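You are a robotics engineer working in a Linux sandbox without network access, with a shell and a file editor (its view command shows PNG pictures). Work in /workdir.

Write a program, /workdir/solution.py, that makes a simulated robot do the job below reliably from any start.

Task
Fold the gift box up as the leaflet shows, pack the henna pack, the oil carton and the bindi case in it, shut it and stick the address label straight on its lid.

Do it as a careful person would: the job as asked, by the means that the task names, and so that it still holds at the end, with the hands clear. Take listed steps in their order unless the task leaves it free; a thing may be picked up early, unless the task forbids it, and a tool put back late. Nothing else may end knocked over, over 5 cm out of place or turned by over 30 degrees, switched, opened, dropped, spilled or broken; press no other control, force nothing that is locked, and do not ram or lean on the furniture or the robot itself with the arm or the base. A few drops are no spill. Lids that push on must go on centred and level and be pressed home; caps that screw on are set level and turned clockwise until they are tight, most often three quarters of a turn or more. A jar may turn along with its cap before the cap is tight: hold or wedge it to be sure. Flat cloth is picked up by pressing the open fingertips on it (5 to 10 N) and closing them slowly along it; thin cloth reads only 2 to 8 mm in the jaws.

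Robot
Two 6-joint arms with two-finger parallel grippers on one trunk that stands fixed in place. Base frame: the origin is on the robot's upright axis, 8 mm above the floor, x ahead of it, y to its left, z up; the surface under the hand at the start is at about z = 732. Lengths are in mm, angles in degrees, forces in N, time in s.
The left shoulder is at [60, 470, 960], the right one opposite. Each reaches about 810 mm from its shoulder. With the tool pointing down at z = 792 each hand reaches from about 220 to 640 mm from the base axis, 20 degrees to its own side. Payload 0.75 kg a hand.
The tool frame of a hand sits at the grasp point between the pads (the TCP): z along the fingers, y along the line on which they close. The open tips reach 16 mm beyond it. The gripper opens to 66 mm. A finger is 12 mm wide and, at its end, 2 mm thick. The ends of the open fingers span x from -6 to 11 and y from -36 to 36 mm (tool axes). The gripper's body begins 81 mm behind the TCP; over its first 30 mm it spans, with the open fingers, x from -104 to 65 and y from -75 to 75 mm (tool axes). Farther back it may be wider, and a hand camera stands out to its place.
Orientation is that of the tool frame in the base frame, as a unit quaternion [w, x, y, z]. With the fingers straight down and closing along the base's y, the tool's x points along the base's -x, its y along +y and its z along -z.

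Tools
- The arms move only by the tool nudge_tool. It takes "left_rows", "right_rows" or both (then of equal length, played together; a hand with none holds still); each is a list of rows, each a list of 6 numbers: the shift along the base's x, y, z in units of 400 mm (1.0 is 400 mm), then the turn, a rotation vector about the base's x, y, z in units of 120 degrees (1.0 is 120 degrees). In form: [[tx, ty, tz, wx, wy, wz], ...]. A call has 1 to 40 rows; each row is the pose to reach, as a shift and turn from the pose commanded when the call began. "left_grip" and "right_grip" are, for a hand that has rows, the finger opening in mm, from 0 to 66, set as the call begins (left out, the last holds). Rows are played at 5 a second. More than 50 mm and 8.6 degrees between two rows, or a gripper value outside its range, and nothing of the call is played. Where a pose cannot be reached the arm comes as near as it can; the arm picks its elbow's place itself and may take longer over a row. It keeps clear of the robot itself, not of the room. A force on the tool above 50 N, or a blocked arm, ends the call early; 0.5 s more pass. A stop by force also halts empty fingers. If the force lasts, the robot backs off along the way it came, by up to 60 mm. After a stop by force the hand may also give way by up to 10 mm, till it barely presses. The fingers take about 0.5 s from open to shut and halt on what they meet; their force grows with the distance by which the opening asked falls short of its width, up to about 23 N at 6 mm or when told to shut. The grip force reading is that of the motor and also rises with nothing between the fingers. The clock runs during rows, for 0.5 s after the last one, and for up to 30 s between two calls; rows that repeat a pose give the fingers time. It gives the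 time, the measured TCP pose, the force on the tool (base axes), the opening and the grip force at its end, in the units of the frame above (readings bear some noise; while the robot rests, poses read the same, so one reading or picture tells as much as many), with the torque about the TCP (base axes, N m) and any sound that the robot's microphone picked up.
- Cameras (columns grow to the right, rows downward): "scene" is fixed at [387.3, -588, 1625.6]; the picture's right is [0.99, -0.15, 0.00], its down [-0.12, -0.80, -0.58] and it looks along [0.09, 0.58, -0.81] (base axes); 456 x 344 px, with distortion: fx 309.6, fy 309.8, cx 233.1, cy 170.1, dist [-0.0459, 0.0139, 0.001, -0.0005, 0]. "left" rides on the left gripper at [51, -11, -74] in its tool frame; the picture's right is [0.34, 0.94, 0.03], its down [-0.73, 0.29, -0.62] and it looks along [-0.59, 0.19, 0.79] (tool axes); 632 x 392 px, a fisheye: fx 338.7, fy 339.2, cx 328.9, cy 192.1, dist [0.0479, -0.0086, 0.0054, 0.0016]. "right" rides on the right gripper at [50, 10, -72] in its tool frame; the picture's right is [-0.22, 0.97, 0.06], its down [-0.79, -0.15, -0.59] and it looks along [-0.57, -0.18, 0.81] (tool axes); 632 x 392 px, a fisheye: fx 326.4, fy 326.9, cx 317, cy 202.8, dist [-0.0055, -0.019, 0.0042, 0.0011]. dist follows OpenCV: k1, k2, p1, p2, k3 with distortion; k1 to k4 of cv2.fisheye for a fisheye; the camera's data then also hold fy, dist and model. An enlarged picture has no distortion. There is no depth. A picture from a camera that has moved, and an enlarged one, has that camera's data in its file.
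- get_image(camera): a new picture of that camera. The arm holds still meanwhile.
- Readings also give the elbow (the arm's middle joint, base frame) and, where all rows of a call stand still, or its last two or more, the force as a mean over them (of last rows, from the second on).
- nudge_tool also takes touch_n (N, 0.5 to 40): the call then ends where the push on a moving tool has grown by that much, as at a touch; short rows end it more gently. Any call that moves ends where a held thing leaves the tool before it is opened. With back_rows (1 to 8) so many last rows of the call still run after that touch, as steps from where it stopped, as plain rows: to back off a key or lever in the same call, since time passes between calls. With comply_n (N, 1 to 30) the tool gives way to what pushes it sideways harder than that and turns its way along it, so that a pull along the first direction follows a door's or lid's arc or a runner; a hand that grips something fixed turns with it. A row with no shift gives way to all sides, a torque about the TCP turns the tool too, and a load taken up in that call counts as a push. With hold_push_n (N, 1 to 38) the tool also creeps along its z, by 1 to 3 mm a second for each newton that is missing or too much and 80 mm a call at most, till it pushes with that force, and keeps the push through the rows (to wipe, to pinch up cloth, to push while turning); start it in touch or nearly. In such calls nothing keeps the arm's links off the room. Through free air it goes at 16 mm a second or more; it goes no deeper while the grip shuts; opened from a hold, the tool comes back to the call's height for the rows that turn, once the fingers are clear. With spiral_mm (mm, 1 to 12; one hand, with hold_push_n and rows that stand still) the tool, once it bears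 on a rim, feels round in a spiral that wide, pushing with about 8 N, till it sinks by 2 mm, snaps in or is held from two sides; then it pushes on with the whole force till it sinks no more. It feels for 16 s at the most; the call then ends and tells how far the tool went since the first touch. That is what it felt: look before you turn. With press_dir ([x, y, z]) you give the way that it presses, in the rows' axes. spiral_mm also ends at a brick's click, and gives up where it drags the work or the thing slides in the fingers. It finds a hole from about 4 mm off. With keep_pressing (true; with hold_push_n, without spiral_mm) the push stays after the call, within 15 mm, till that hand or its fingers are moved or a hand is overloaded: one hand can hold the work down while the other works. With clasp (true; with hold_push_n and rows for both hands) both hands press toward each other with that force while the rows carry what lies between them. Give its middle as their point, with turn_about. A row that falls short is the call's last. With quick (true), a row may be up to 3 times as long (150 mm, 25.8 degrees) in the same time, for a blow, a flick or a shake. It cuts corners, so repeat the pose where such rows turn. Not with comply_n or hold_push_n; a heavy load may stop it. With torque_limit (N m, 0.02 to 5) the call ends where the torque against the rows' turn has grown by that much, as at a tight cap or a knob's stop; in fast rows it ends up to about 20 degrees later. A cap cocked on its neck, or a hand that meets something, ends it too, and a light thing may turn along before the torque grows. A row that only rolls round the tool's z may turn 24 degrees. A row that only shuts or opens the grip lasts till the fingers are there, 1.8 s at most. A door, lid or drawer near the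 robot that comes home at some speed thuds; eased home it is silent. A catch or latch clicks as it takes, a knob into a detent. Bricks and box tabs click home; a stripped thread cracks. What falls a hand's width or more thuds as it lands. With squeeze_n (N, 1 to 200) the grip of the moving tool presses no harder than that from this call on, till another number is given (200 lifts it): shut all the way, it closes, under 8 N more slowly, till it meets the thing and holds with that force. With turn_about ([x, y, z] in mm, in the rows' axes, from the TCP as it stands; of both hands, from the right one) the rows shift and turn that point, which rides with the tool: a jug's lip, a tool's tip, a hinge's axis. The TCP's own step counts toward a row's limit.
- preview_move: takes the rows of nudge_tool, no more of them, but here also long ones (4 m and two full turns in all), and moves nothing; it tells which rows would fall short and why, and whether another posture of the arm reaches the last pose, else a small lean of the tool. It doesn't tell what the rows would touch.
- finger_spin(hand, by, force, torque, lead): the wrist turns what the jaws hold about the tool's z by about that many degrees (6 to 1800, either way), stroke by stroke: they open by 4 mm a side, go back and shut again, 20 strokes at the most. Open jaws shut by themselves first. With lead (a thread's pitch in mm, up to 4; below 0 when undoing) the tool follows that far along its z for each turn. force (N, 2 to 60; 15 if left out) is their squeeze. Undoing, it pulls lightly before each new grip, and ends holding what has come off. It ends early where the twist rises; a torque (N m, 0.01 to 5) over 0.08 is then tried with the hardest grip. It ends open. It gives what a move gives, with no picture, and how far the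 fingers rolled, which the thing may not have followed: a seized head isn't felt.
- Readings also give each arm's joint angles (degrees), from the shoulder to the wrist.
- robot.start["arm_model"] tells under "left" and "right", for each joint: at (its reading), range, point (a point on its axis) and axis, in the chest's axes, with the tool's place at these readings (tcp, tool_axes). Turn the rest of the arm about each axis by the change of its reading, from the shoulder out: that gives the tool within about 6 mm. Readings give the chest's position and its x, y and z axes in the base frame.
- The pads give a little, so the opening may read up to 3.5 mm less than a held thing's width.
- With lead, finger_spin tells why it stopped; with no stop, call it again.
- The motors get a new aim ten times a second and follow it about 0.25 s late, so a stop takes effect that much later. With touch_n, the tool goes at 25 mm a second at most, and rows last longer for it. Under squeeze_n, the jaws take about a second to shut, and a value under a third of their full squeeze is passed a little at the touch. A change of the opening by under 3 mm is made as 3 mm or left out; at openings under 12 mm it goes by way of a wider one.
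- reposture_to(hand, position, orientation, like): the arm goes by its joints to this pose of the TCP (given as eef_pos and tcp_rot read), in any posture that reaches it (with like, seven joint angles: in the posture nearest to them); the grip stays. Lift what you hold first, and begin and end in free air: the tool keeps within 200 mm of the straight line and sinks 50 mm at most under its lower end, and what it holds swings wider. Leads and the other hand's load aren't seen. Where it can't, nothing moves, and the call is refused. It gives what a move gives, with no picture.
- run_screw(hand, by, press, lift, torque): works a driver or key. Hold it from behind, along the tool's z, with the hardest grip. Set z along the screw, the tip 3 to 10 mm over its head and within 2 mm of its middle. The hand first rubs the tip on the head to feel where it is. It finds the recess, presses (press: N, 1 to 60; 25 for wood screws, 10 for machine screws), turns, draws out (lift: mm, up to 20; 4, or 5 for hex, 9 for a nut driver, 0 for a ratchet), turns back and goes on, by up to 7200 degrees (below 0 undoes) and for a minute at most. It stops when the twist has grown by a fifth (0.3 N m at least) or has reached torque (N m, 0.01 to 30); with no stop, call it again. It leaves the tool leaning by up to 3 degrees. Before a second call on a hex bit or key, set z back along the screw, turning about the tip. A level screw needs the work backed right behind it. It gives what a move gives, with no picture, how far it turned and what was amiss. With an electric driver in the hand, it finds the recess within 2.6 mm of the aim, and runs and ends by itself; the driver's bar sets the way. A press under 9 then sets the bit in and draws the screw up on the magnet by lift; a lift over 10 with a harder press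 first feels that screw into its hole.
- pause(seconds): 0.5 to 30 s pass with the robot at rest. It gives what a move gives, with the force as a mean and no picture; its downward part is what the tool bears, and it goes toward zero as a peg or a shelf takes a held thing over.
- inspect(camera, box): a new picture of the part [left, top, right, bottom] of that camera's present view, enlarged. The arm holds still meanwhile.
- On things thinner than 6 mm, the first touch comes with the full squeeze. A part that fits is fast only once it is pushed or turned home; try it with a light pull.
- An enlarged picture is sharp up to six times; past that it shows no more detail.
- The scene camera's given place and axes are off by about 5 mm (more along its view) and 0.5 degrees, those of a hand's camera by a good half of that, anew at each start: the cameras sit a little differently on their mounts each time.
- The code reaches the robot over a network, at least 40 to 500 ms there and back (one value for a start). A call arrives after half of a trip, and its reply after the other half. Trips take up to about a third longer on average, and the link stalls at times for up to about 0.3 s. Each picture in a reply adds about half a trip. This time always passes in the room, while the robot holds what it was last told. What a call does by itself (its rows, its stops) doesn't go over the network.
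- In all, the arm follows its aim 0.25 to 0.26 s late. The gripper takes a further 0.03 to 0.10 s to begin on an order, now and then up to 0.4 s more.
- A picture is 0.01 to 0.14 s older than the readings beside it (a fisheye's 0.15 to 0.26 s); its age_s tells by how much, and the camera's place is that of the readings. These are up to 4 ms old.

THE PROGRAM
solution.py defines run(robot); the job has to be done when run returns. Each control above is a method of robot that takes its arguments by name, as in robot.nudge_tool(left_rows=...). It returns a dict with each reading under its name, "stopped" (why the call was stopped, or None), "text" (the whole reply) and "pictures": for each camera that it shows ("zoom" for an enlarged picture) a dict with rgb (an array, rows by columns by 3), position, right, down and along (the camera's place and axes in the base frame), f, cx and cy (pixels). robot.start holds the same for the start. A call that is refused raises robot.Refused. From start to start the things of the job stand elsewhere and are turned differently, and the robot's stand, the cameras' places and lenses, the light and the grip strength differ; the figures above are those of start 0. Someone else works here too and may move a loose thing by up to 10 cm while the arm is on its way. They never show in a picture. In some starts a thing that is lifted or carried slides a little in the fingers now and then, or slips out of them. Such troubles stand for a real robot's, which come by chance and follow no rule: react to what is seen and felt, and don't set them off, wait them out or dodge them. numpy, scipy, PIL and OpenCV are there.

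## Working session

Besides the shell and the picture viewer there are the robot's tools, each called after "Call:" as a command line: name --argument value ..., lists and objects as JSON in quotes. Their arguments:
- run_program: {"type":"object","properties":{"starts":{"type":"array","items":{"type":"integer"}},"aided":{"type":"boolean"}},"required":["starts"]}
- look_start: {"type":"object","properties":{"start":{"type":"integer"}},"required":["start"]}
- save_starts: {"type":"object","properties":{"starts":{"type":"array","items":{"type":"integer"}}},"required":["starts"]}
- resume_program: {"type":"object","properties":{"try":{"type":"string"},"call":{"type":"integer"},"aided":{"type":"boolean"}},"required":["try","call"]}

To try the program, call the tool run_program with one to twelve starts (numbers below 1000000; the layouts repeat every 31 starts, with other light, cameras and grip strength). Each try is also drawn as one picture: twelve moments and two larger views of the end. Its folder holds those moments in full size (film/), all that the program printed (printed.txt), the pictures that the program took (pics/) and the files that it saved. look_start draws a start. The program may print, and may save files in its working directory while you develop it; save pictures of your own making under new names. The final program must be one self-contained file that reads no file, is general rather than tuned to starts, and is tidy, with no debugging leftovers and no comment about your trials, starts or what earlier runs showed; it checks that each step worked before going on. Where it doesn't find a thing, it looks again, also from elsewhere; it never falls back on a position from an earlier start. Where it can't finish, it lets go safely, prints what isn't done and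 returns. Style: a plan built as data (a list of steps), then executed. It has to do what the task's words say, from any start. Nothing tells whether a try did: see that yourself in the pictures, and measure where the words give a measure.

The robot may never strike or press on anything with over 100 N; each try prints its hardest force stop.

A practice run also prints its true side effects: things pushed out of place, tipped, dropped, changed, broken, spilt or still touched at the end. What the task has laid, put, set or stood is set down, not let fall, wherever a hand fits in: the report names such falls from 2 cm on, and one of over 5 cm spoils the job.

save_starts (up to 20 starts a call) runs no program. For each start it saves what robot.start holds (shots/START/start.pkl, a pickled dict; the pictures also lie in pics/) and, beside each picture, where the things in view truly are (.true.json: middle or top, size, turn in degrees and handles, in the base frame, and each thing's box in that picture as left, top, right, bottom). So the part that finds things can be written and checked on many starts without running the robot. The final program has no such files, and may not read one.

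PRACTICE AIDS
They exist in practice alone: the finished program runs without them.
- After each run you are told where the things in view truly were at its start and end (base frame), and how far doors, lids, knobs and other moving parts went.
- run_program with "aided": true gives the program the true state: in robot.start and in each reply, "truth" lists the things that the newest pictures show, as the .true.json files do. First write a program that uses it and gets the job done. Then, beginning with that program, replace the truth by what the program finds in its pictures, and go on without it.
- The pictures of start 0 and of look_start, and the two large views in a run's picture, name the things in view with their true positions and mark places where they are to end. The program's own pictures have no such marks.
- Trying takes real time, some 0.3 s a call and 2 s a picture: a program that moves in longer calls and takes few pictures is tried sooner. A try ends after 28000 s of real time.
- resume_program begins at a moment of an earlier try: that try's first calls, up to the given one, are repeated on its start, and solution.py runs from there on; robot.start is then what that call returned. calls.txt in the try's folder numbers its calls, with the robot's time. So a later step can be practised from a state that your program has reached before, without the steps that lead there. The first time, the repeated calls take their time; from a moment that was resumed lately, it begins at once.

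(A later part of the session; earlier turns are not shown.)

```bash
cd /workdir && cat src/50_job.py src/60_pack.py
```

```text
# ---------------------------------------------------------------- moves in the box's frame

MIRROR = {"left": np.eye(3), "right": np.diag([1.0, -1, 1])}
NO_PUSH = (0, 0, 0)
GRASP_HEIGHT = 5.0
GENTLE_GRIP = 9.0


def attitude(back=0.0, out=0.0, roll=0.0):
    """A left hand that leans toward the box's front and to its own side.

    At roll 0 it closes along y, at roll -90 along x with its camera on the outer side.
    """
    return matrix_of([-out, -back, 0]) @ rz(roll) @ DOWN


def at(point, rotation, finger=(0, 0, 0), push=NO_PUSH):
    """The waypoint that puts a spot on the fingertips at a point, pushing there."""
    return vec(*point) - rotation @ vec(*finger), rotation, vec(*push)


def each(hands):
    return HANDS if hands == HANDS else (hands,)


def sweep(first, last, step=10.0):
    return np.linspace(first, last, int(np.ceil(abs(last - first) / step)) + 1)


class Hinge:
    """A crease through a point; its panel points one way when flat and another when folded square."""

    def __init__(self, point, flat, square=(0, 0, 1)):
        self.point, self.flat, self.square = vec(*point), vec(*flat), vec(*square)

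    def along(self, angle):
        return self.flat * cos(angle) + self.square * sin(angle)

    def onward(self, angle):
        return self.along(angle + 90)

    def behind(self, angle, radius, depth=CARD / 2):
        return self.point + radius * self.along(angle) - depth * self.onward(angle)


class Job:
    """The robot at work. Waypoints are written for the left hand and mirrored for the right one."""

    def __init__(self, rig):
        self.rig, self.arms = rig, rig.arms
        self.box = None
        self.angles = {}

    def placed(self, hand, waypoint):
        m, (position, rotation, push) = MIRROR[hand], waypoint
        return *compose(self.box, (m @ position, m @ rotation @ m)), self.box[1] @ m @ push

    def move(self, hands, path, speed=100.0, grip=None, dwell=0, **options):
        hands = each(hands)
        return self.rig.move({hand: [self.placed(hand, waypoint) for waypoint in path] for hand in hands}, speed,
                             None if grip is None else dict.fromkeys(hands, grip), dwell, **options)

    def where(self, hand, finger=(0, 0, 0)):
        m = MIRROR[hand]
        return m @ apply(compose(invert(self.box), self.arms[hand].tip), m @ vec(*finger))

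    def wait(self, seconds):
        self.rig.robot.pause(seconds=seconds)

    def rise(self, hand, height, out=0.0):
        m = MIRROR[hand]
        position, rotation = compose(invert(self.box), self.arms[hand].goal)
        position, rotation = m @ position, m @ rotation @ m
        if position[2] < height:
            self.move(hand, [at(position, rotation), at((position[0], position[1] + out, height), rotation)], 120)

    def stand_by(self, hand, roll=-90):
        self.rise(hand, 75)
        self.move(hand, [at((-15, 175, 125), attitude(10, 20, roll))], 150)
        self.arms[hand].trim()

    def pin(self, hand, x, y, spread=0, lean=45, over=90, force=30.0, z=CARD):
        """Hold the box down with the fingertips."""
        r, edge = attitude(out=lean, roll=-90), (10, 0, 0)
        self.rise(hand, over)
        self.move(hand, [at((x, y, over), r, edge), at((x, y, z + 9), r, edge)], 150, grip=spread)
        self.move(hand, [at((x, y, z), r, edge), at((x, y, z), r, edge, (0, 0, -force))], 30)

    def pry(self, hand, hinge, radius, inward, r, finger, angle, preloads, effort):
        """Start a flat panel's fold by the friction of one fingertip on its cut edge."""
        edge, inward = hinge.behind(0, radius), vec(*inward)
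        outside = edge - 4 * inward
        self.move(hand, [at(outside + 90 * UP, r, finger), at(outside + 8 * UP, r, finger)], 150, grip=66)
        self.move(hand, [at(outside, r, finger), at(outside, r, finger, -6 * UP)], 25)
        edge[2] = self.where(hand, finger)[2]
        for _ in range(4):
            self.move(hand, [at(edge, r, finger, share * preloads[0] * inward - down * UP)
                             for share, down in ((0, 6), (0.5, 7), (1, 6), (1, 5), (1, 4), (1, 3))], 15)
            given = (self.where(hand, finger) - edge) @ inward
            log('  set', self.where(hand, finger) - edge)  # DEV
            if given < 0.5:
                break
            edge = edge + (given + 0.5) * inward
        hinge.point += edge - hinge.behind(0, radius)
        axis, path = np.cross(hinge.flat, hinge.square), [at(edge, r, finger, preloads[0] * inward - down * UP) for down in (2, 1)]
        for share in np.linspace(0, 1, int(angle / 2.5)):
            a = angle * (0.3 * share + 0.7 * share ** 2)
            preload = np.interp(a, (0.42 * angle, angle), preloads) * matrix_of(a * axis) @ inward
            path.append(at(hinge.behind(a, radius), r, finger, preload + effort * np.tanh(a / 15) * hinge.onward(a)))
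        self.move(hand, path, 80, dwell=6)
        log('  miss', self.where(hand, finger) - hinge.behind(angle, radius))  # DEV

    def lift(self, hand, hinge, radius, inward, side, corner, stages):
        """Raise a panel by its side edge: pry it off the table, then wrap the pad round that edge."""
        inward = vec(*inward)

        def wrapped(angle, wrap_angle, slant):
            along, onward = hinge.along(min(angle, 90)), hinge.onward(min(angle, 90))
            y = -side * (inward * cos(wrap_angle) + onward * sin(wrap_angle))
            z = -along * cos(slant) - (onward * cos(wrap_angle) - inward * sin(wrap_angle)) * sin(slant)
            return np.column_stack([np.cross(y, z), y, z])

        tip, pad = (corner, 33 * side, 0), (2, 33 * side, -13)
        r = wrapped(0, 8, stages[0][2] + stages[0][0])
        self.pry(hand, hinge, radius, inward, r, tip, 38, (7, 6), 1.3)
        first, clear = stages[0][0], -8 * inward
        self.move(hand, [at(hinge.behind(30, radius) + clear, r, tip),
                         at(hinge.behind(first, radius) + clear, wrapped(*stages[0][:3]), pad)], 100)
        path = []
        for a in sweep(first, stages[-1][0], 8):
            _, wrap_angle, slant, preload = (np.interp(a, np.array(stages)[:, 0], column) for column in zip(*stages))
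            path.append(at(hinge.behind(a, radius), wrapped(a, wrap_angle, slant), pad, preload * inward + 1.3 * hinge.onward(a)))
        self.move(hand, path[:1], 25)
        self.move(hand, path[1:], 80)

    def fold_front(self, hand):
        self.pin(OTHER[hand], 15, 55, 50)
        hinge, r, finger = Hinge((-51.6, 32, CARD / 2), (-1, 0, 0)), attitude(back=7, roll=-90), (2, -33, 0)
        self.pry(hand, hinge, 52.1, (1, 0, 0), r, finger, 72, (11, 4), 3.8)
        self.move(hand, [at(hinge.behind(54, 54), r, finger), at(hinge.behind(47, 66), r, finger)], 60)
        self.pin(OTHER[hand], 45, 70, 66, over=15)
        finger = 8, -33, 0
        path = [at(hinge.behind(12, 62), attitude(14, 5, -90), finger)]
        path += [at(hinge.behind(a, 44), attitude(max(0, 14 - a / 8), min(22, 5 + a / 4), -90), finger,
                    min(4.5, a / 15) * hinge.onward(a)) for a in sweep(15, 140)]
        self.move(hand, path, 60)
        self.wait(10)
        r = attitude(0, 22, -90)
        self.move(hand, [at(hinge.behind(a, 46), r, finger, max(0, a - 100) / 10 * hinge.onward(a)) for a in sweep(125, 60)]
                  + [at((-80, 45, 80), r, finger)], 80)
        self.angles["front"] = 78

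    def fold_back(self, hand):
        self.pin(OTHER[hand], -9, 70, 26, 52, over=10, force=34)
        stages = (7, 14, 113, 5), (30, 25, 90, 4), (60, 42, 58, 3), (75, 58, 46, 2), (90, 75, 36, 2), (118, 80, 34, 1.5)
        self.lift(hand, Hinge((51.6, 72, CARD / 2), (1, 0, 0)), 163, (0, -1, 0), 1, 10, stages)
        self.wait(8)
        hinge, r = Hinge((51.6, 58, CARD / 2), (1, 0, 0)), attitude(0, 32, -90)
        self.move(hand, [at(hinge.behind(a, 156), r, (10, 33, 0)) for a in sweep(110, 50)], 120)
        checkpoint('back1')  # DEV
        self.pin(OTHER[hand], -8, 152, 26, 30, over=12)
        self.move(hand, [at(hinge.behind(a, 156), r, (10, 25, 0), 1.3 * hinge.onward(a)) for a in sweep(50, 147)], 90, grip=50)
        draw(self, 'b', F=78, B=138, lid=11)  # DEV
        self.wait(10)
        self.move(hand, [at(hinge.behind(a, 156), r, (10, 25, 0)) for a in sweep(135, 72)] + [at((75, 130, 200), r)], 120)
        self.angles["back"] = 78

    def fold_ear(self, hand, wall):
        s = 1 if wall == "back" else -1
        upright = Hinge((s * 51.6, 85, CARD / 2), (s, 0, 0))
        angle = self.angles[wall]
        hinge = Hinge(upright.behind(angle, 17, 0), (0, 1, 0), upright.onward(angle))

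        def spot(a, effort=0.0, radius=32):
            r = attitude(0, np.interp(a, (0, 145), (30, 55) if s > 0 else (20, 40)), -90)
            return at(hinge.behind(a, radius, 5), r, push=effort * hinge.onward(a))

        first = spot(-32, radius=40)
        self.move(hand, [at(first[0] + (0, 25, 70), first[1]), at(first[0] + (0, 0, 4), first[1])], 150, grip=0)
        self.move(hand, [spot(a, 1.7) for a in sweep(0, 145, 15)] + [spot(150, 4)], 70)
        draw(self, 'e', F=self.angles['front'], B=self.angles['back'], **{'Lbe' if s > 0 else 'Lfe': 145})  # DEV
        self.wait(11)
        last = spot(45, radius=45)
        self.move(hand, [spot(110), spot(80), last, at(last[0] + (0, 30, 60), last[1])], 100)

    def raise_side(self, hand):
        stages = (10, 16, 80, 5), (30, 28, 65, 4), (60, 30, 36, 3), (80, 28, 16, 3)
        self.lift(hand, Hinge((-44, 88.3, CARD / 2), (0, 1, 0)), 94, (1, 0, 0), -1, 2, stages)
        self.wait(4)
        self.move(hand, [at((-56, 135, 80), attitude(12, 0, -120), (0, -33, 0)), at((-35, 140, 130), attitude(8, 0, -120))], 120)

    def land_on_ears(self, hand):
        r, flank = attitude(0, 72, -90), (14.3, 0, -32)
        if self.where(hand, flank)[2] < 40 or self.where(hand, flank)[1] > 110:
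            self.rise(hand, 80)
            self.move(hand, [at((-15, 115, 90), r, flank)], 120)
        self.move(hand, [at((0, 93, 65), r, flank)], 120)
        self.move(hand, [at((2, 91, 63), r, flank)], grip=62, dwell=2)
        self.move(hand, [at((2, 90, 53), r, flank), at((2, 90, 51), r, flank, -18 * UP)], 25)

    def draw_ears(self, hand, last):
        """Draw the front and back walls upright by closing the fingers that lie on their ears."""
        r, flank = attitude(0, 72, -90), (14.3, 0, -32)
        for width in sweep(62, last, 11)[1:]:
            self.move(hand, [at((2, 89, 49), r, flank, -18 * UP)], 25, grip=width, dwell=1)

    def hold_wall(self, hand, place=None, z=12):
        """Take a finished side wall between the fingers, draw the box to a place if one is given, and press it down."""
        r = attitude(14, 0, -180)
        self.rise(hand, 70)
        self.move(hand, [at((-3, 85, 72), r)], 120, grip=26)
        self.move(hand, [at((-3, 85, z), r)], 80)
        self.rig.grip(hand, 0)
        if place is not None:
            self.box = place
            self.move(hand, [at((-3, 85, z), r)], 50)
        self.move(hand, [at((-3, 85, z - 4), r), at((-3, 85, z - 4), r, push=-22 * UP)], 30)

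    def free_wall(self, hand):
        self.rig.move({hand: [(*self.arms[hand].tip, -5 * UP)]})
        self.rig.grip(hand, 26)
        self.rise(hand, 75)

    def pry_side(self, hand):
        hinge, tip, pad = Hinge((-22, 88.3, CARD / 2), (0, 1, 0)), (2, -33, 0), (2, -33, -9)
        r = attitude(5, 7, -180)
        self.pry(hand, hinge, 109.2, (0, -1, 0), r, tip, 30, (8, 7), 1.2)
        clear = at(hinge.behind(28, 121), r, tip)
        r = attitude(5, 18, -178)
        self.move(hand, [clear, at(hinge.behind(18, 121), r, pad), at(hinge.behind(5.5, 117), r, pad)], 80)
        self.move(hand, [at(hinge.behind(5.5, 109), r, pad, -2 * hinge.along(5.5))], 25)
        self.move(hand, [at(hinge.behind(a, 109 - a / 16), r, pad, 1.2 * hinge.onward(a) - max(0, 4 - a / 20) * hinge.along(a))
                         for a in sweep(8, 96, 8)], 80)
        self.wait(4)
        self.move(hand, [at(hinge.behind(a, 116), r, tip) for a in sweep(85, 60)] + [at((-22, 170, 125), r, tip)], 120)

    def stand_side(self, hand):
        """Push a raised side strip upright with the back of the inner finger, and open the fingers."""
        r, outer = attitude(14, 12, -180), Hinge((-3, 88.3, CARD / 2), (0, 1, 0))
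        self.move(hand, [at((-3, 192, 125), r), at(outer.behind(30, 122), r)], 150, grip=0)
        self.move(hand, [at(outer.behind(a, np.interp(a, (36, 72), (104, 102)), 5), r) for a in sweep(36, 72)], 60)
        self.move(hand, [at(outer.behind(88, 98, 5), r, (0, 26, 0))], 25, grip=52, dwell=1)

    def roll_side(self, hand):
        """Roll the strip's end over the ears and get the wall between the fingers."""
        r, finger = attitude(14, 12, -180), (0, 26, 0)
        top = Hinge((-3, 85, 56), (0, 0, 1), (0, -1, 0))
        self.move(hand, [at(top.behind(a, 42 - a / 30, 3), r, finger, 2 * top.onward(min(a, 90))) for a in sweep(0, 120)], 60)
        for width, z, out in ((42, 32, 9), (36, 24, 6)):
            self.move(hand, [at((-3, 90.5, z), attitude(14, out, -180), (0, -width / 2, 0), -2 * UP)], 25, grip=width)

    def pinch_side(self, hand):
        """Pinch the wall at its foot and slide down it. Leaning inward, the closing finger lifts the tab over the floor."""
        self.move(hand, [at((-3, 90.5, 11), attitude(14, 0, -180), (0, -18, 0), -2 * UP)], 25)
        for lean, width in ((-7, 30), (-9, 26), (-11, 26)):
            r = attitude(14, lean, -180)
            self.move(hand, [at((-3, 91, 11.5), r, (0, -width / 2, 0))], 25, grip=width, dwell=1)
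            self.move(hand, [at((-3, 85, 11.5), r)], 25, grip=0, dwell=5, squeeze_n=14)
            if self.arms[hand].width < 10.5:
                break
        r = attitude(14, 0, -180)
        self.move(hand, [at((-3, 85, 11), r)], 25)
        heard = self.move(hand, [at((-3, 85, 6), r, push=-32 * UP)], 25, dwell=8)
        self.rig.move({hand: [(*self.arms[hand].tip, -4 * UP)]})
        self.rig.grip(hand, 30, squeeze_n=200)
        self.move(hand, [at((-3, 85, 66), r)], 80)
        return "click" in heard

    def click_side(self, hand):
        """Press the top of a rolled wall till its tab clicks home."""
        r, heard = attitude(20, 8, -150), ""
        self.move(hand, [at((0, 83, 66), r)], 100, grip=0, dwell=1)
        for force in (8, 16, 26):
            heard = self.move(hand, [at((0, 83, 57), r, push=-force * UP)], 40, dwell=1)
            if "click" in heard:
                break
        self.move(hand, [at((0, 83, 57), r), at((0, 83, 75), r)], 60)
        return "click" in heard

    # ------------------------------------------------------------ packing

    def travel(self, hand, target, height, grip=None):
        """Go by the joints from above where the hand is to above a pose."""
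        arm, top = self.arms[hand], self.box[0][2] + height
        ends = [arm.joints_for((vec(*position[:2], max(position[2], top)), rotation)) for position, rotation in (arm.goal, target[:2])]
        path = [arm.tip_at(q) for q in np.linspace(*ends, int(np.abs(ends[1] - ends[0]).max() / 15) + 2)]
        return self.rig.move({hand: [(vec(*p[:2], max(p[2], top)), r) for p, r in path]}, 160, None if grip is None else {hand: grip})

    def grasps(self, hand, thing):
        """Ways to take a thing by its long sides, the most upright first: (fingertip pose, lean along the thing)."""
        arm, found = self.arms[hand], []
        point = thing.centre + (GRASP_HEIGHT - thing.size[2] / 2) * UP
        for turn, along, across in itertools.product((0, 180), (0, -8, 8, -16, 16), (0, -6, 6, -12, 12, -18, 18)):
            rotation = rz(thing.yaw + turn) @ rx(across) @ ry(along) @ DOWN
            pose = point + abs(sin(across)) * thing.size[1] / 2 * UP, rotation
            if all(arm.reaches((pose[0] + z * UP, rotation)) for z in (0, 100)):
                found.append((abs(along) + 2 * abs(across) + abs(arm.joints_for(pose)[5] + 60) / 40, pose, along))
        return [entry[1:] for entry in sorted(found, key=lambda entry: entry[0])]

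    def pick(self, hand, thing):
        (position, rotation), along = self.grasps(hand, thing)[0]
        self.travel(hand, (position, rotation), 110, grip=min(66, thing.size[1] + 22))
        self.rig.move({hand: [(position + 35 * UP, rotation)]}, 120)
        self.rig.move({hand: [(position, rotation)]}, 50, dwell=1)
        self.rig.move({hand: [(position, rotation)]}, grips={hand: 0}, dwell=6, squeeze_n=GENTLE_GRIP)
        self.rig.move({hand: [(position + 90 * UP, rotation)]}, 100)
        return along

    def put(self, hand, thing, along, x, y, roll, tilt, slide):
        """Set a held thing down in the box, tilted so that the hand clears the walls and the open lid."""
        _, width, height = thing.size
        r = (attitude(tilt, 0, roll) if roll == -90 else attitude(0, tilt, roll)) @ ry(along)
        low = vec(x, y, CARD + 4 + GRASP_HEIGHT + width / 2 * abs(sin(tilt)))
        away = [at(low - distance * r[:, 2], r) for distance in (0, 35, 75)] + [at((-25, 60, 100), attitude(15, 0, roll) @ ry(along))]
        self.travel(hand, self.placed(hand, at((-30, 185, 110), away[-1][1])), 110)
        self.move(hand, away[:0:-1], 100)
        self.move(hand, [away[0], at(low + (slide, 0, 0), r)], 40, dwell=1)
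        draw(self, 'p', F=89, B=89, lid=2, Lo=90, Lt=90, Li=90, Ro=90, Rt=90, Ri=90, Lfe=90, Lbe=90, Rfe=90, Rbe=90)  # DEV
        self.rig.grip(hand, np.hypot(width, height) + 2.5, squeeze_n=200)
        self.move(hand, away[1:2], 40)
        self.move(hand, away[2:] + [at((-30, 185, 110), away[-1][1])], 140)

    # ------------------------------------------------------------ shutting

    def lid_crease(self, point, flat, lid=None):
        pose = panel_poses(self.angles if lid is None else dict(self.angles, lid=lid))["lid"]
        return Hinge(apply(pose, vec(*point, CARD / 2)), pose[1] @ vec(*flat, 0), pose[1] @ UP), pose[1] @ ry(90)

    def twist(self, hands, hinge, r, radius, angle, push=NO_PUSH):
        """Take free panels between the fingers and bend them over, one hand after the other."""
        axis, rest = np.cross(hinge.flat, hinge.square), 0.47 * angle

        def spot(a, back=0.0, push=NO_PUSH):
            return at(hinge.behind(a, radius, 0), matrix_of(a * axis) @ r, (2, 0, back - 6), push)

        self.move(hands, [spot(0, 50)], 140, grip=40)
        self.move(hands, [spot(0)], 80)
        self.move(hands, [spot(0)], grip=0, dwell=3)
        for hand in each(hands):
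            self.move(hand, [spot(a, push=push) for a in sweep(0, angle)], 60)
            self.wait(5)
            self.move(hand, [spot(a, push=push) for a in sweep(angle, rest)[1:]] + [spot(rest)], 80)
        self.move(hands, [spot(rest)], grip=20, dwell=1)
        self.move(hands, [spot(rest, 50)], 80)

    def wedge(self, hands, hinge, r, radius, first, last, corner):
        """Fold a bent panel on with one fingertip, and close the other finger on the panel beyond the crease."""
        def spot(a, width, back=0.0):
            return at(hinge.behind(a, radius), r, (corner, -width / 2, back))

        width = radius + 7
        self.move(hands, [spot(first, width, 32)], 140, grip=width)
        self.move(hands, [spot(first, width, 8)] + [spot(a, width) for a in sweep(first, 115)], 50)
        for a in sweep(115, last, 18)[1:]:
            width = radius * sin(a) + CARD
            self.move(hands, [spot(a, width)], 50, grip=width)
        draw(self, 'w', F=89, B=89, lid=2, Lo=90, Lt=90, Li=90, Ro=90, Rt=90, Ri=90, Lfe=90, Lbe=90, Rfe=90, Rbe=90, **(dict(flap=60, Lw=last, Rw=last) if hands == HANDS else dict(flap=last, Lw=90, Rw=90)))  # DEV
        return spot(last, width)

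    def bend_wings(self):
        hinge, lid = self.lid_crease((174, 77), (0, 1))
        self.move(HANDS, [at((20, 150, 180), attitude(0, 21, -90))], 150)
        self.twist(HANDS, hinge, lid @ attitude(0, 21, -90), 28, 106)
        self.move(HANDS, [at((30, 160, 170), attitude(0, 25, -90))], 150)
        checkpoint('twisted')  # DEV
        hinge, lid = self.lid_crease((168, 77), (0, 1))
        position, r, _ = self.wedge(HANDS, hinge, lid @ attitude(0, 68, -90), 29, 56, 152, -5)
        self.wait(10)
        self.move(HANDS, [at(position + (-6, 8, 0), r)], 50, grip=50)
        self.move(HANDS, [at(position + (-10, 60, 15), r)], 80)

    def bend_flap(self):
        hinge, lid = self.lid_crease((202.6, 63), (1, 0))
        self.move("left", [at((0, 160, 190), attitude(0, 45, 20))], 150)
        self.twist("left", hinge, lid @ attitude(0, 66, 90), 27, 98, -7 * UP)
        self.move("left", [at((0, 160, 190), attitude(0, 45, 20))], 150)

    def shut_lid(self):
        hinge, lid = self.lid_crease((202.6, 35), (1, 0))
        self.stand_by("right")
        self.move("left", [at((20, 130, 215), attitude(0, 25, -90))], 150)
        held = self.wedge("left", hinge, lid @ attitude(-15, 14, -90), 27, 55, 145, 2)
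        path = []
        for a in sweep(self.angles["lid"], 71):
            swing = compose(panel_poses(dict(self.angles, lid=a))["lid"], invert(panel_poses(self.angles)["lid"]))
            path.append((*compose(swing, held[:2]), swing[1] @ (2 * hinge.square - 6 * hinge.flat)))
        self.move("left", path, 60)
        r = attitude(0, 40, -90)

        def on_lid(a, above=0.0, force=0.0):
            return at(apply(panel_poses(dict(self.angles, lid=a))["lid"], vec(180, 35, -above)), r, (10, 0, 0), -force * UP)

        self.move("right", [at(on_lid(71, 40)[0] + (0, 60, 0), r), on_lid(71, 12)], 140, grip=0)
        self.move("right", [on_lid(71, 0, 2)], 40)
        draw(self, 's', F=89, B=89, lid=71, Lo=90, Lt=90, Li=90, Ro=90, Rt=90, Ri=90, Lfe=90, Lbe=90, Rfe=90, Rbe=90, flap=145, Lw=90, Rw=90)  # DEV
        checkpoint('swung')  # DEV
        position, rotation, _ = path[-1]
        self.move("left", [at(position, rotation, (0, 0, 8)), at(position, rotation, (0, 0, 27))], 50, grip=28)
        self.move("left", [at((-60, 150, 140), attitude(5, 5, -90))], 150)
        self.move("right", [on_lid(a, 0, 3) for a in sweep(76, 90, 5)], 40)
        for force in (8, 14, 22):
            self.move("right", [on_lid(90, 0, force)], 40, dwell=1)
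        self.move("right", [on_lid(90), on_lid(90, 60)], 60)
```

```bash
cd /workdir && cat src/30_vision.py src/35_model.py src/40_calibrate.py dev/hooks.py dev/e3.py dev/lib.py dev/survey.py build.py L
```

```text
# ---------------------------------------------------------------- pictures

def camera_pose(picture):
    axes = np.array([picture["right"], picture["down"], picture["along"]], float).T
    return vec(*picture["position"]), Rotation.from_matrix(axes).as_matrix()


def sample(image, pixels):
    """Image values at pixels; NaN outside the picture."""
    grid = pixels.astype(np.float32).reshape(len(pixels), -1, 2)
    values = cv2.remap(image, grid[..., 0], grid[..., 1], cv2.INTER_LINEAR,
                       borderMode=cv2.BORDER_CONSTANT, borderValue=(np.nan,) * 4)
    return values.reshape(pixels.shape[:-1] + image.shape[2:])


class View:
    """A picture with its lens and the camera's pose."""

    def __init__(self, picture, pose):
        self.lens = {key: value for key, value in picture.items() if key != "rgb"}
        self.rgb = np.asarray(picture["rgb"], np.uint8)
        self.pose = pose

    def pixels(self, points):
        """Pixels of points given in the camera's frame."""
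        lens = self.lens
        x, y, z = np.moveaxis(points, -1, 0)
        if lens.get("model") == "fisheye":
            radius = np.hypot(x, y) + 1e-9
            angle = np.arctan2(radius, z)
            gain = angle * np.polyval([*lens["dist"][::-1], 1], angle ** 2) / radius
            x, y = x * gain, y * gain
        else:
            x, y = x / np.maximum(z, 1e-3), y / np.maximum(z, 1e-3)
            if "dist" in lens:
                k1, k2, p1, p2, k3 = lens["dist"]
                r2 = x * x + y * y
                gain = np.polyval([k3, k2, k1, 1], r2)
                x, y = (x * gain + 2 * p1 * x * y + p2 * (r2 + 2 * x * x),
                        y * gain + p1 * (r2 + 2 * y * y) + 2 * p2 * x * y)
        return np.stack([lens["cx"] + lens["f"] * x, lens["cy"] + lens.get("fy", lens["f"]) * y], -1)

    def project(self, points):
        return self.pixels(apply(invert(self.pose), points))

    def smooth(self):
        return cv2.GaussianBlur(self.rgb.astype(np.float32), (0, 0), 0.7)

    def dark(self):
        """Where the robot's own black parts fill the picture."""
        value = self.smooth().max(-1)
        dark = value < 0.42 * np.percentile(value, 75)
        return ndi.binary_dilation(ndi.binary_opening(dark, iterations=2), iterations=3)

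    def pinkness(self):
        """High on the card, lower on the table, NaN on the robot."""
        pink = np.log(self.smooth() + 12) @ np.float32([0.3, -1, 0.7])
        pink[self.dark()] = np.nan
        return pink


def edge_points(polygon, step=4.0, shortest=5.0, trim=1.5):
    """Points along a flat polygon's sides, and the outward normals there."""
    polygon = np.asarray(polygon, float)
    following = np.roll(polygon, -1, 0)
    winding = np.sign(np.sum(polygon[:, 0] * following[:, 1] - polygon[:, 1] * following[:, 0]))
    points, normals = [], []
    for a, b in zip(polygon, following):
        length = np.linalg.norm(b - a)
        if length >= shortest:
            along, count = (b - a) / length, max(1, int((length - 2 * trim) / step))
            for s in trim + (np.arange(count) + 0.5) / count * (length - 2 * trim):
                points.append([*(a + along * s), 0])
                normals.append([winding * along[1], -winding * along[0], 0])
    return np.array(points), np.array(normals)


def strongest(response, offsets, reach):
    """For each row, the offset of the highest response, nearer ones preferred, and its height."""
    best = np.clip((response * np.exp(-0.5 * (offsets / reach) ** 2)).argmax(1), 1, len(offsets) - 2)
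    before, peak, after = (response[np.arange(len(best)), best + d] for d in (-1, 0, 1))
    fine = np.clip(0.5 * (before - after) / (before - 2 * peak + after - 1e-9), -1, 1)
    return offsets[best] + fine * (offsets[1] - offsets[0]), peak


# ---------------------------------------------------------------- the flat blank

CARD = 3.0
HALF_OUTLINE = [
    (-93.8, 0), (-94.6, 3.8), (-96.7, 7.1), (-100, 9.2), (-103.7, 10), (-103.7, 85), (-101.6, 85), (-100, 106.7),
    (-85.9, 131.4), (-58.3, 131.4), (-54.3, 127.4), (-52.3, 127.4), (-52.3, 141.4), (-48.4, 141.4), (-45.4, 197.5),
    (-8, 197.5), (-7, 200.2), (7, 200.2), (8, 197.5), (45.4, 197.5), (48.4, 141.4), (52.3, 141.4), (52.3, 127.4),
    (54.3, 127.4), (58.3, 131.4), (85.9, 131.4), (100, 106.7), (101.6, 85), (103.5, 85), (103.5, 77), (105.8, 77),
    (108.8, 88.5), (118, 100), (133, 111.8), (148.5, 120), (181.5, 120), (196.1, 77), (203, 77), (203, 72), (229, 72),
    (236.5, 70), (242.8, 65.3), (247.2, 59), (249.2, 51.7), (249.2, 0)]
OUTLINE = np.array(HALF_OUTLINE + [(x, -y) for x, y in HALF_OUTLINE[-2:0:-1]])


def search_blank(view, height):
    """Rough pose of the flat blank anywhere on the table."""
    cell, half = 4.0, 75
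    xs, ys = np.arange(-150, 950, cell), np.arange(-650, 650, cell)
    ground = np.stack([*np.meshgrid(xs, ys, indexing="ij"), np.full((len(xs), len(ys)), height)], -1)
    pink = sample(view.pinkness(), view.project(ground))
    slopes = np.nan_to_num(np.stack([ndi.gaussian_filter(pink, 0.7, order=o, truncate=2) for o in ((1, 0), (0, 1))], -1))
    slopes /= np.linalg.norm(slopes, axis=-1, keepdims=True) + 0.02
    slopes = cv2.GaussianBlur(slopes.astype(np.float32), (0, 0), 2.0)
    points, normals = edge_points(OUTLINE)
    found = []
    for yaw in range(-60, 61, 3):
        template = np.zeros((2 * half + 1, 2 * half + 1, 2), np.float32)
        cells = np.round((points @ rz(yaw).T)[:, :2] / cell).astype(int) + half
        np.add.at(template, tuple(cells.T), -(normals @ rz(yaw).T)[:, :2])
        _, score, _, (j, i) = cv2.minMaxLoc(cv2.matchTemplate(slopes, template, cv2.TM_CCORR))
        found.append((score, xs[i + half], ys[j + half], yaw))
    _, x, y, yaw = max(found)
    return vec(x, y, height), rz(yaw)


def fit_blank(view, guess, reaches=(30, 20, 12, 7, 4, 3)):
    """The flat blank's pose in the camera's frame, and how many outline points agree with it."""
    pink = view.pinkness()
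    points, normals = edge_points(OUTLINE)
    points[:, 2] = CARD
    pose = compose(invert(view.pose), guess)
    for reach in reaches:
        seen = apply(pose, points)
        pixels = view.pixels(seen)
        along = unit(view.pixels(apply(pose, points + 0.5 * np.cross(UP, normals))) - pixels)
        out = np.c_[-along[:, 1], along[:, 0]]
        offsets = np.arange(-reach - 3, reach + 3.01, 0.5)
        profiles = sample(pink, pixels[:, None] + out[:, None] * offsets[:, None])
        drop = -ndi.gaussian_filter1d(profiles, 1.6 if reach < 10 else 3, axis=1, order=1, truncate=2.5)
        shift, strength = strongest(np.nan_to_num(drop)[:, 5:-5], offsets[5:-5], reach)
        if np.sum(strength > 0) < 30:
            return pose, 0
        use = strength > 0.4 * np.percentile(strength[strength > 0], 70)
        target, out, seen = (pixels + out * shift[:, None])[use], out[use], seen[use]
        centre = seen.mean(0)

        def nudge(x):
            return centre + x[3:] - matrix_of(x[:3]) @ centre, matrix_of(x[:3])

        fit = least_squares(lambda x: np.sum((view.pixels(apply(nudge(x), seen)) - target) * out, 1),
                            np.zeros(6), loss="cauchy", f_scale=max(0.4, reach / 8), max_nfev=20)
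        pose = compose(nudge(fit.x), pose)
    return pose, int(np.sum(np.abs(fit.fun) < 0.8))



# ---------------------------------------------------------------- the box as hinged panels

def both_halves(half):
    return half + [(x, -y) for x, y in half[::-1]]


def list_panels():
    """Name: (parent, a point on its crease, the way it lies from there when flat, its flat outline)."""
    ear = [(54.3, 85), (101.6, 85), (100, 106.7), (85.9, 131.4), (58.3, 131.4), (54.3, 127.4)]
    wing = [(105.8, 77), (108.8, 88.5), (118, 100), (133, 111.8), (148.5, 120), (181.5, 120), (196.1, 77)]
    panels = {
        "floor": (None, None, None, both_halves([(-51.6, 88.3), (51.6, 88.3)])),
        "front": ("floor", (-51.6, 0), (-1, 0), both_halves([(-94.2, 3), (-98.5, 8.4), (-103.7, 10), (-103.7, 85), (-51.6, 85)])),
        "back": ("floor", (51.6, 0), (1, 0), both_halves([(51.6, 85), (104.6, 85)])),
        "lid": ("back", (104.6, 0), (1, 0), both_halves([(104.6, 77), (202.6, 77)])),
        "flap": ("lid", (202.6, 0), (1, 0), both_halves([(202.6, 72), (229, 72), (236.5, 70), (242.8, 65.3), (247.2, 59), (249.2, 51.7)]))}
    for side, s in SIDE.items():
        for name, parent, y, outline in (
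                ("front ear", "front", 85, [(-x, y) for x, y in ear]),
                ("back ear", "back", 85, ear),
                ("wing", "lid", 77, wing),
                ("outer", "floor", 88.3, [(-52.3, 88.3), (52.3, 88.3), (52.3, 141.4), (-52.3, 141.4)]),
                ("top", side + " outer", 141.4, [(-48.4, 141.4), (48.4, 141.4), (48, 147.9), (-48, 147.9)]),
                ("inner", side + " top", 147.9, [(-48, 147.9), (48, 147.9), (45.4, 197.5), (-45.4, 197.5)])):
            panels[f"{side} {name}"] = parent, (0, s * y), (0, s), [(x, s * y) for x, y in outline]
    return panels


PANELS = list_panels()


def panel_poses(angles):
    """For each panel, the pose that takes it from the flat blank to its place in the box's frame."""
    poses = {"floor": (np.zeros(3), np.eye(3))}
    for name, (parent, point, flat, _) in list(PANELS.items())[1:]:
        turn, pivot = matrix_of(angles.get(name, 0.0) * vec(flat[1], -flat[0], 0)), vec(*point, CARD / 2)
        poses[name] = compose(poses[parent], (pivot - turn @ pivot, turn))
    return poses

# ---------------------------------------------------------------- calibration

NOMINAL_TABLE = 740.0
# Bearing from the shoulder, lean along it, lean across it, roll, and the camera's distance from the blank.
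CALIBRATION_VIEWS = [(0, 0, 0, -50, 300), (0, -30, 0, -70, 230), (0, -35, -25, -30, 210), (0, 5, -20, -20, 230),
                     (0, 10, 0, 15, 200), (0, -30, 0, 0, 200), (0, -25, 25, 35, 230), (0, -5, 25, -20, 200),
                     (0, -20, 15, -95, 220), (0, -15, -15, -120, 240)]


def viewpoint(rig, hand, target, rotation, distance):
    """The fingertip pose from which the hand's camera sees a point, clear of the fingers."""
    position, axes = rig.mounts[hand]
    ray = unit(axes @ vec(0, -0.2, 1))
    return target - rotation @ (position + distance * ray), rotation


def find_blank(rig):
    """Look for the flat blank from above, with either hand and from several places."""
    for hand, x, y in (("right", 310, -80), ("left", 310, 120), ("right", 360, -200), ("left", 380, 60)):
        rig.move({hand: [(vec(x, y, 1020), ry(10) @ DOWN)], OTHER[hand]: [rest_pose(OTHER[hand])]}, 160)
        view = rig.look(hand)
        seen, agreeing = fit_blank(view, search_blank(view, NOMINAL_TABLE))
        if agreeing > 110:
            position = compose(view.pose, seen)
            return position[0], rz(yaw_of(position))
    raise Failed("the flat box is nowhere to be seen")


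def rest_pose(hand):
    return vec(330, 380 * SIDE[hand], 1000), rz(-20 * SIDE[hand]) @ DOWN


def survey_blank(rig, hand, blank):
    """See the blank from many postures: a list of (joint angles, the blank's pose in the camera)."""
    arm, s, shots = rig.arms[hand], -SIDE[hand], []
    target = apply(blank, vec(55, 0, 0))
    bearing = atan2(*(target - shoulder(hand))[1::-1])
    for swing, lean, tilt, roll, distance in CALIBRATION_VIEWS:
        for extra in range(0, 40, 5):
            rotation = rz(bearing + s * swing) @ ry(lean - extra) @ rx(s * tilt) @ rz(s * roll) @ DOWN
            position, _ = viewpoint(rig, hand, target, rotation, distance)
            position[2] = max(position[2], blank[0][2] + 110)
            position[0] += max(0, 260 - (position - 215 * rotation[:, 2])[0], 260 - position[0])
            if arm.joints_for((position, rotation))[2] > 45:
                break
        rig.move({hand: [(position, rotation)]}, 150, dwell=1)
        arm.remember()
        view = rig.look(hand)
        seen, agreeing = fit_blank(view, blank)
        if agreeing < 100:
            seen, agreeing = fit_blank(view, search_blank(view, blank[0][2]))
        if agreeing >= 90:
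            shots.append((arm.q, seen))
    rig.move({hand: [rest_pose(hand)]}, 160)
    arm.remember()
    return shots


def solve_calibration(rig, shots, blank):
    """Fit both arms' joint errors, their cameras' mounts and the blank's pose to the shots."""
    spread = np.r_[0.7, 0.7, 0.8, 1.5, 2.0, 2.5, 0.001, 0.05, 0.15, 0.3, 0.3, 0.001, [1.5] * 3, [3.0] * 3, [0.3] * 3]
    usual = np.zeros(21)
    usual[8] = 0.15
    mounts = dict(rig.mounts)
    marks = np.array([[-60, 110, 0], [-60, -110, 0], [180, 0, 0]], float)

    def adopt(x):
        for hand, own in zip(HANDS, x[4:].reshape(2, -1) * spread + usual):
            arm = rig.arms[hand]
            arm.offset, arm.flex, arm.shift = own[:6], own[6:12], own[12:15]
            rig.mounts[hand] = mounts[hand][0] + own[15:18], matrix_of(own[18:]) @ mounts[hand][1]
        return blank[0] + x[:3], rz(x[3]) @ blank[1]

    def errors(x):
        pose, rows = adopt(x), []
        for hand in HANDS:
            for q, seen in shots[hand]:
                points = np.vstack([marks, invert(seen)[0] * 0.6])
                camera = compose(rig.arms[hand].tip_at(q), rig.mounts[hand])
                rows.append((apply(compose(camera, seen), points) - apply(pose, points)).ravel())
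        return np.array(rows)

    x = np.zeros(46)
    for scale in (6.0, 1.5):
        x = least_squares(lambda x: np.r_[scale * np.arcsinh(errors(x).ravel() / 0.8 / scale), x[4:]], x, max_nfev=5).x
    misses = np.sqrt(np.mean(errors(x) ** 2, 1))
    return adopt(x), misses


def calibrate(rig):
    blank = find_blank(rig)
    rig.move({hand: [rest_pose(hand)] for hand in HANDS}, 160)
    shots = {hand: survey_blank(rig, hand, blank) for hand in HANDS}
    blank, misses = solve_calibration(rig, shots, blank)
    log("calibration", [len(s) for s in shots.values()], misses, blank[0], yaw_of(blank))  # DEV
    for arm in rig.arms.values():
        arm.learn_servo()
        log(arm.hand, arm.offset, arm.flex, arm.shift, rig.mounts[arm.hand][0], arm.sag, arm.friction)  # DEV
    return blank


# ======== DEV HOOKS
import pickle, base64, zlib, traceback, time
np.set_printoptions(suppress=True, precision=2, linewidth=220)
class Dev:
    states={}; calls=0; rec=[]; truth={}; views=[]; rig=None; job=None; npic=0; t0=time.process_time(); quiet=False; fresh=set()
def log(*a):
    with open('log.txt','a') as f: print(*a,file=f)
class Spy:
    def __init__(s,robot): s.r=robot; s.start=robot.start; s.Refused=robot.Refused; s.note(robot.start)
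    def note(s,o):
        Dev.fresh={t['name'] for t in o.get('truth') or []}
        for t in o.get('truth') or []: Dev.truth[t['name']]=t
    def __getattr__(s,n):
        def f(**kw):
            o=getattr(s.r,n)(**kw); Dev.calls+=1; s.note(o)
            return o
        return f
SHORT={'front wall':'F','back wall':'B','lid':'lid','tuck flap':'flap'}
for _h in HANDS:
    for _k,_v in {'front ear':'fe','back ear':'be','outer wall':'o','wall top':'t','inner wall':'i','lid wing':'w'}.items(): SHORT[_h+' '+_k]=_h[0].upper()+_v
def tstate():
    T=Dev.truth
    if 'gift box' not in T: return ''
    b=T['gift box']
    return 'box%s y%.0f t%s '%([int(v) for v in b['centre']],b['yaw']+90,b.get('tilt'))+' '.join('%s=%.0f%s'%(v,T['gift box '+k]['now'],'' if 'gift box '+k in Dev.fresh else '?') for k,v in SHORT.items() if 'gift box '+k in T and abs(T['gift box '+k]['now'])>=1)
def tchange():
    s=tstate().replace(', ',',').replace('?','').split(); old=getattr(Dev,'last',[]); Dev.last=s
    return ' '.join(x for x in s if x not in old)
_play=Rig.play
def play(self,call):
    try: return _play(self,call)
    finally:
        o=self.reply; s='#%d'%Dev.calls
        Dev.rec.append(dict(call=Dev.calls,o={k:v for k,v in o.items() if k!='pictures'},arms={h:dict(q=a.q,aim=a.aim,cmd=a.command,heading=a.heading,sag=a.sag,friction=a.friction,tip=a.tip,goal=a.goal) for h,a in self.arms.items()},hands=[h for h in HANDS if h+'_rows' in call],box=getattr(Dev.job,'box',None)))
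        Dev.states[str(Dev.calls)]=freeze()
        box=getattr(Dev.job,'box',None)
        for h in HANDS:
            if h+'_rows' in call:
                a=self.arms[h]; fr=invert(box) if box is not None else (np.zeros(3),np.eye(3))
                g=apply(fr,a.goal[0]); s+=' %s %s e%s F%s w%.0f'%(h[0].upper(),g.round(0),(apply(fr,a.tip[0])-g).round(1),(fr[1]@o[h+'_contact_force']).round(0),a.width)
        _L,_R=self.arms['left'],self.arms['right']; _g=hand_gap(_L.tip,_L.width,_R.tip,_R.width)
        if _g[0]<8: s+=' GAP %.0f %s'%_g
        notes=[l for l in o['text'].split('\n') if not l.startswith(('clock','left_','right_','chest','left joints','right joints'))]
        import re
        if not Dev.quiet or notes: log(re.sub(r' +',' ',s).replace('. ',' ').replace('.]',']').replace('[ ','['),'|',tchange(),[n[:70] for n in notes] or '')
Rig.play=play
_look=Rig.look
def look(self,c,*a,**k):
    v=_look(self,c,*a,**k)
    Dev.views.append(dict(cam=c,call=Dev.calls,lens=v.lens,png=cv2.imencode('.png',v.rgb)[1],pose=v.pose,truth=dict(Dev.truth),fresh=set(Dev.fresh),tips={h:self.arms[h].tip for h in HANDS},widths={h:self.arms[h].width for h in HANDS},box=getattr(Dev.job,'box',None),angles=dict(getattr(Dev.job,'angles',{}))))
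    return v
Rig.look=look
def snap(name,centre=(40,0,30),w=170,cams=('scene',)):
    rig=Dev.rig
    for cam in cams:
        if cam=='scene':
            v=View(Dev.scene,camera_pose(Dev.scene)); c=apply(Dev.job.box,centre); u=v.project(c); r=w*v.lens['f']/np.linalg.norm(c-v.pose[0])
            bx=np.clip(np.r_[u-[r,.75*r],u+[r,.75*r]],0,[455,343,455,343])
            rgb=rig.robot.inspect(camera='scene',box=[int(x) for x in bx])['pictures']['zoom']['rgb']
        else: rgb=rig.look(cam).rgb[::-1,::-1]
        Dev.npic+=1; cv2.imwrite('s%02d_%s_%s.png'%(Dev.npic,name,cam[0]),np.asarray(rgb,np.uint8)[...,::-1])
    log('  snap',Dev.npic,name,tstate())
def freeze():
    rig=Dev.rig
    return pickle.dumps(dict(rig={k:({a:b for a,b in v.items() if a not in('pictures','truth')} if k=='reply' else v) for k,v in rig.__dict__.items() if k not in('arms','robot')},arms={h:a.__dict__ for h,a in rig.arms.items()},job={k:v for k,v in Dev.job.__dict__.items() if k not in('rig','arms')},calls=Dev.calls,truth=Dev.truth,scene=Dev.scene))
def checkpoint(name):
    Dev.states[name]=freeze()
    log('== checkpoint',name,'call',Dev.calls,'t %.0f cpu %.0f'%(Dev.rig.reply['clock'],time.process_time()-Dev.t0),tstate())
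def run(robot):
    spy=Spy(robot)
    if STATE:
        st=pickle.loads(zlib.decompress(base64.b64decode(STATE)))
        rig=Rig.__new__(Rig); rig.__dict__.update(st['rig']); rig.robot=spy; rig.arms={}
        for h in HANDS: rig.arms[h]=Arm.__new__(Arm); rig.arms[h].__dict__.update(st['arms'][h])
        job=Job(rig); job.__dict__.update(st['job']); Dev.calls=st['calls']; Dev.truth=dict(st['truth'],**Dev.truth); Dev.scene=st['scene']
    else:
        rig=Rig(spy); job=Job(rig); Dev.scene=dict(robot.start['pictures']['scene'],rgb=np.zeros((1,1,3)))
    Dev.rig,Dev.job=rig,job
    try: experiment(job)
    except Exception: log(traceback.format_exc()); print(traceback.format_exc()[-50:])
    pickle.dump(Dev.views,open('views.pkl','wb'))
    pickle.dump(Dev.states,open('states.pkl','wb'))
    pickle.dump(Dev.rec,open('rec.pkl','wb'))
    print('END',tstate())
def draw(*a,**k): pass

def relocate(job):
    job.box,job.angles=true_box(Dev.truth,Dev.fresh,job.box[0][2]); log('  relocate',job.box[0],'%.1f'%yaw_of(job.box))
def experiment(job):
    rig=job.rig; rig.move({'left':[rest_pose('left')]},160)
    t=Thing('address label'); log(Dev.truth['address label'])
    R=rz(20)@ry(-15)@DOWN
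    rig.move({'right':[viewpoint(rig,'right',apply(job.box,vec(0,0,50)),R,230)]},150,dwell=1); snap('lid',cams=('right',))
    for R,d in ((rz(20)@ry(10)@DOWN,200),(rz(20)@ry(-15)@DOWN,160),(rz(100)@ry(-25)@DOWN,170)):
        rig.move({'right':[viewpoint(rig,'right',t.centre,R,d)]},150,dwell=1); snap('label',cams=('right',))
    rig.move({'right':[rest_pose('right')]},160); checkpoint('seen')
import glob,pickle,sys,json
_s=''.join(open(_f).read() for _f in sorted(glob.glob('/workdir/src/*.py'))); open('/tmp/all.py','w').write(_s); exec(compile(_s,'/tmp/all.py','exec'))
np.set_printoptions(suppress=True,precision=2,linewidth=220)
def log(*a): print(*a)
def views(run):
    out=[]
    for d in pickle.load(open(glob.glob('/workdir/runs/'+run+'*')[0]+'/views.pkl','rb')):
        v=View(dict(d['lens'],rgb=cv2.imdecode(d['png'],1)),d['pose']); v.d=d; out.append(v)
    return out
def save(name,im): cv2.imwrite('/workdir/pics/'+name+'.png',np.ascontiguousarray(im[...,::-1]) if im.ndim==3 else im)
def scatter(sets,w=330,h=260,title=''):
    im=np.full((h,w,3),255,np.uint8); al=np.vstack([np.c_[x,y] for x,y in sets]); lo,hi=al.min(0),al.max(0); hi=hi+1e-6
    f=lambda p:(int(15+(p[0]-lo[0])/(hi[0]-lo[0])*(w-30)),int(h-15-(p[1]-lo[1])/(hi[1]-lo[1])*(h-30)))
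    cv2.line(im,f((lo[0],0)),f((hi[0],0)),(200,200,200)); cv2.line(im,f((0,lo[1])),f((0,hi[1])),(200,200,200))
    for (x,y),c in zip(sets,[(255,0,0),(0,0,255),(0,160,0),(200,120,0)]):
        for p in zip(x,y): cv2.circle(im,f(p),2,c,-1)
    cv2.putText(im,'%s x %.1f..%.1f y %.1f..%.1f'%(title,lo[0],hi[0],lo[1],hi[1]),(3,12),0,.4,(0,0,0)); return im
exec(open('/workdir/dev/survey.py').read())
def overlay(v,box,A,col=(0,255,0),im=None,k=1):
    im=cv2.resize(v.rgb,None,fx=k,fy=k,interpolation=cv2.INTER_CUBIC) if im is None else im
    for n,p in panel_poses(A).items():
        for z in (0,3):
            pts=apply(compose(box,p),edge_points(PANELS[n][3],3,2,0)[0]+z*UP); c=apply(invert(v.pose),pts); u=v.pixels(c)[c[:,2]>5]
            for x,y in (u+.5)*k-.5:
                if 0<=x<im.shape[1]-1 and 0<=y<im.shape[0]-1: im[int(round(y)),int(round(x))]=col
    return im
def survey(job,hand):
    job.stand_by(hand)
    for r,d in ((attitude(0,35,-90),270),(attitude(25,-5,-20),290)):
        _,R,_=job.placed(hand,at((0,0,0),r))
        job.rig.move({hand:[viewpoint(job.rig,hand,apply(job.box,vec(10,30*SIDE[hand],20)),R,d)]},150,dwell=1)
        job.rig.look(hand)
    job.stand_by(hand); relocate(job)
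TNAME={'front':'front wall','back':'back wall','lid':'lid','flap':'tuck flap'}; TCENTRE={'front':(-77.7,0),'back':(78.2,0),'lid':(154.5,0)}
for _h,_s in SIDE.items():
    for _k,_v,_c in (('front ear','front ear',(-76.7,107.1)),('back ear','back ear',(76.7,107.1)),('wing','lid wing',(155.2,96.2)),('outer','outer wall',(0,114.9)),('top','wall top',(0,144.8)),('inner','inner wall',(0,173.8))):
        TNAME[_h+' '+_k]=_h+' '+_v; TCENTRE[_h+' '+_k]=(_c[0],_s*_c[1])
def true_box(T,fresh,z):
    A={k:T['gift box '+v]['now'] for k,v in TNAME.items() if 'gift box '+v in T}; P=panel_poses(A); b=T['gift box']
    pairs=[(np.zeros(3),b['centre'])]+[(apply(P[k],vec(*c,1.5)),T['gift box '+TNAME[k]]['centre']) for k,c in TCENTRE.items() if 'gift box '+TNAME[k] in fresh and (PANELS[k][0]=='floor' or all(abs(A.get(n,0))<2 for n in A if n.split()[0]==k.split()[0] and n.split()[-1] in('outer','top','inner')) and k.endswith('inner'))]
    m,t=np.array([p[0] for p in pairs]),np.array([p[1] for p in pairs])
    x=least_squares(lambda x:np.r_[((m@rz(x[2]).T-t)[:,:2]+x[:2]).ravel(),x[2]-b['yaw']-90],[*b['centre'][:2],b['yaw']+90]).x
    return (vec(x[0],x[1],z),rz(x[2])),A
class Thing:
    def __init__(s,name):
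        t=Dev.truth[name]; s.centre=vec(*t['centre'])+vec(0,0,1.0); s.size=vec(*t['size']); s.yaw=t['yaw']
import sys,glob,base64,zlib,re
src=''.join(open(f).read() for f in sorted(glob.glob('/workdir/src/*.py')))
if sys.argv[1]=='final':
    out='\n'.join(l for l in src.split('\n') if not l.endswith('# DEV'))
else:
    st=''
    if len(sys.argv)>2:
        d=glob.glob('/workdir/runs/'+sys.argv[2]+'*')[0]; import pickle; raw=pickle.load(open(f'{d}/states.pkl','rb'))[sys.argv[3]]
        st=base64.b64encode(zlib.compress(raw)).decode()
        import pickle; print('resume',d,'call',pickle.loads(raw)['calls'])
    out=src+open('/workdir/dev/model.py').read()+open('/workdir/dev/hooks.py').read()+open('/workdir/dev/survey.py').read()+'\nSTATE=%r\n'%st+open('/workdir/dev/'+sys.argv[1]+'.py').read()
compile(out,'solution.py','exec'); open('/workdir/solution.py','w').write(out)
#!/bin/bash
# show log of the latest (or given) run and montage its snaps
cd /workdir; D=$(ls -d runs/${1}* | tail -1); echo $D; date +%H:%M
grep -v '^  File\|^    ' $D/log.txt | tail -${2:-60} | cut -c1-${3:-260}
ls $D/s[0-9]*.png >/dev/null 2>&1 && python3 mont.py pics/m.png ${COLS:-4} ${W:-440} 0 $(ls $D/s[0-9]*.png | tail -${N:-16})
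```

```bash
cd /workdir && ls runs/052_start1 runs/052_start1/pics && python3 - <<'E'
import pickle
r=pickle.load(open('runs/052_start1/rec.pkl','rb'))
print(type(r),len(r)); 
x=r[-1]; print(x.keys() if hasattr(x,'keys') else type(x))
import json
d=json.load(open('shots/1/pics/000_scene.true.json'))
for t in (d if isinstance(d,list) else d['things']):
    if 'label' in t['name']: print(t)
E
```

```text
runs/052_start1:
calls.txt
film
film.png
log.txt
pics
printed.txt
rec.pkl
s01_lid_r.png
s02_label_r.png
s03_label_r.png
s04_label_r.png
solution.py
states.pkl
views.pkl

runs/052_start1/pics:
442_zoom.json
442_zoom.png
445_right.json
445_right.png
447_right.json
447_right.png
449_right.json
449_right.png
451_right.json
451_right.png
<class 'list'> 6
dict_keys(['call', 'o', 'arms', 'hands', 'box'])
{'name': 'address label', 'centre': [411.0, -401.0, 818.0], 'size': [55.0, 78.0, 0.0], 'yaw': -70.0, 'tilt': 0, 'foot_top_z': [818.0, 819.0], 'box': [284, 112, 307, 123]}
```

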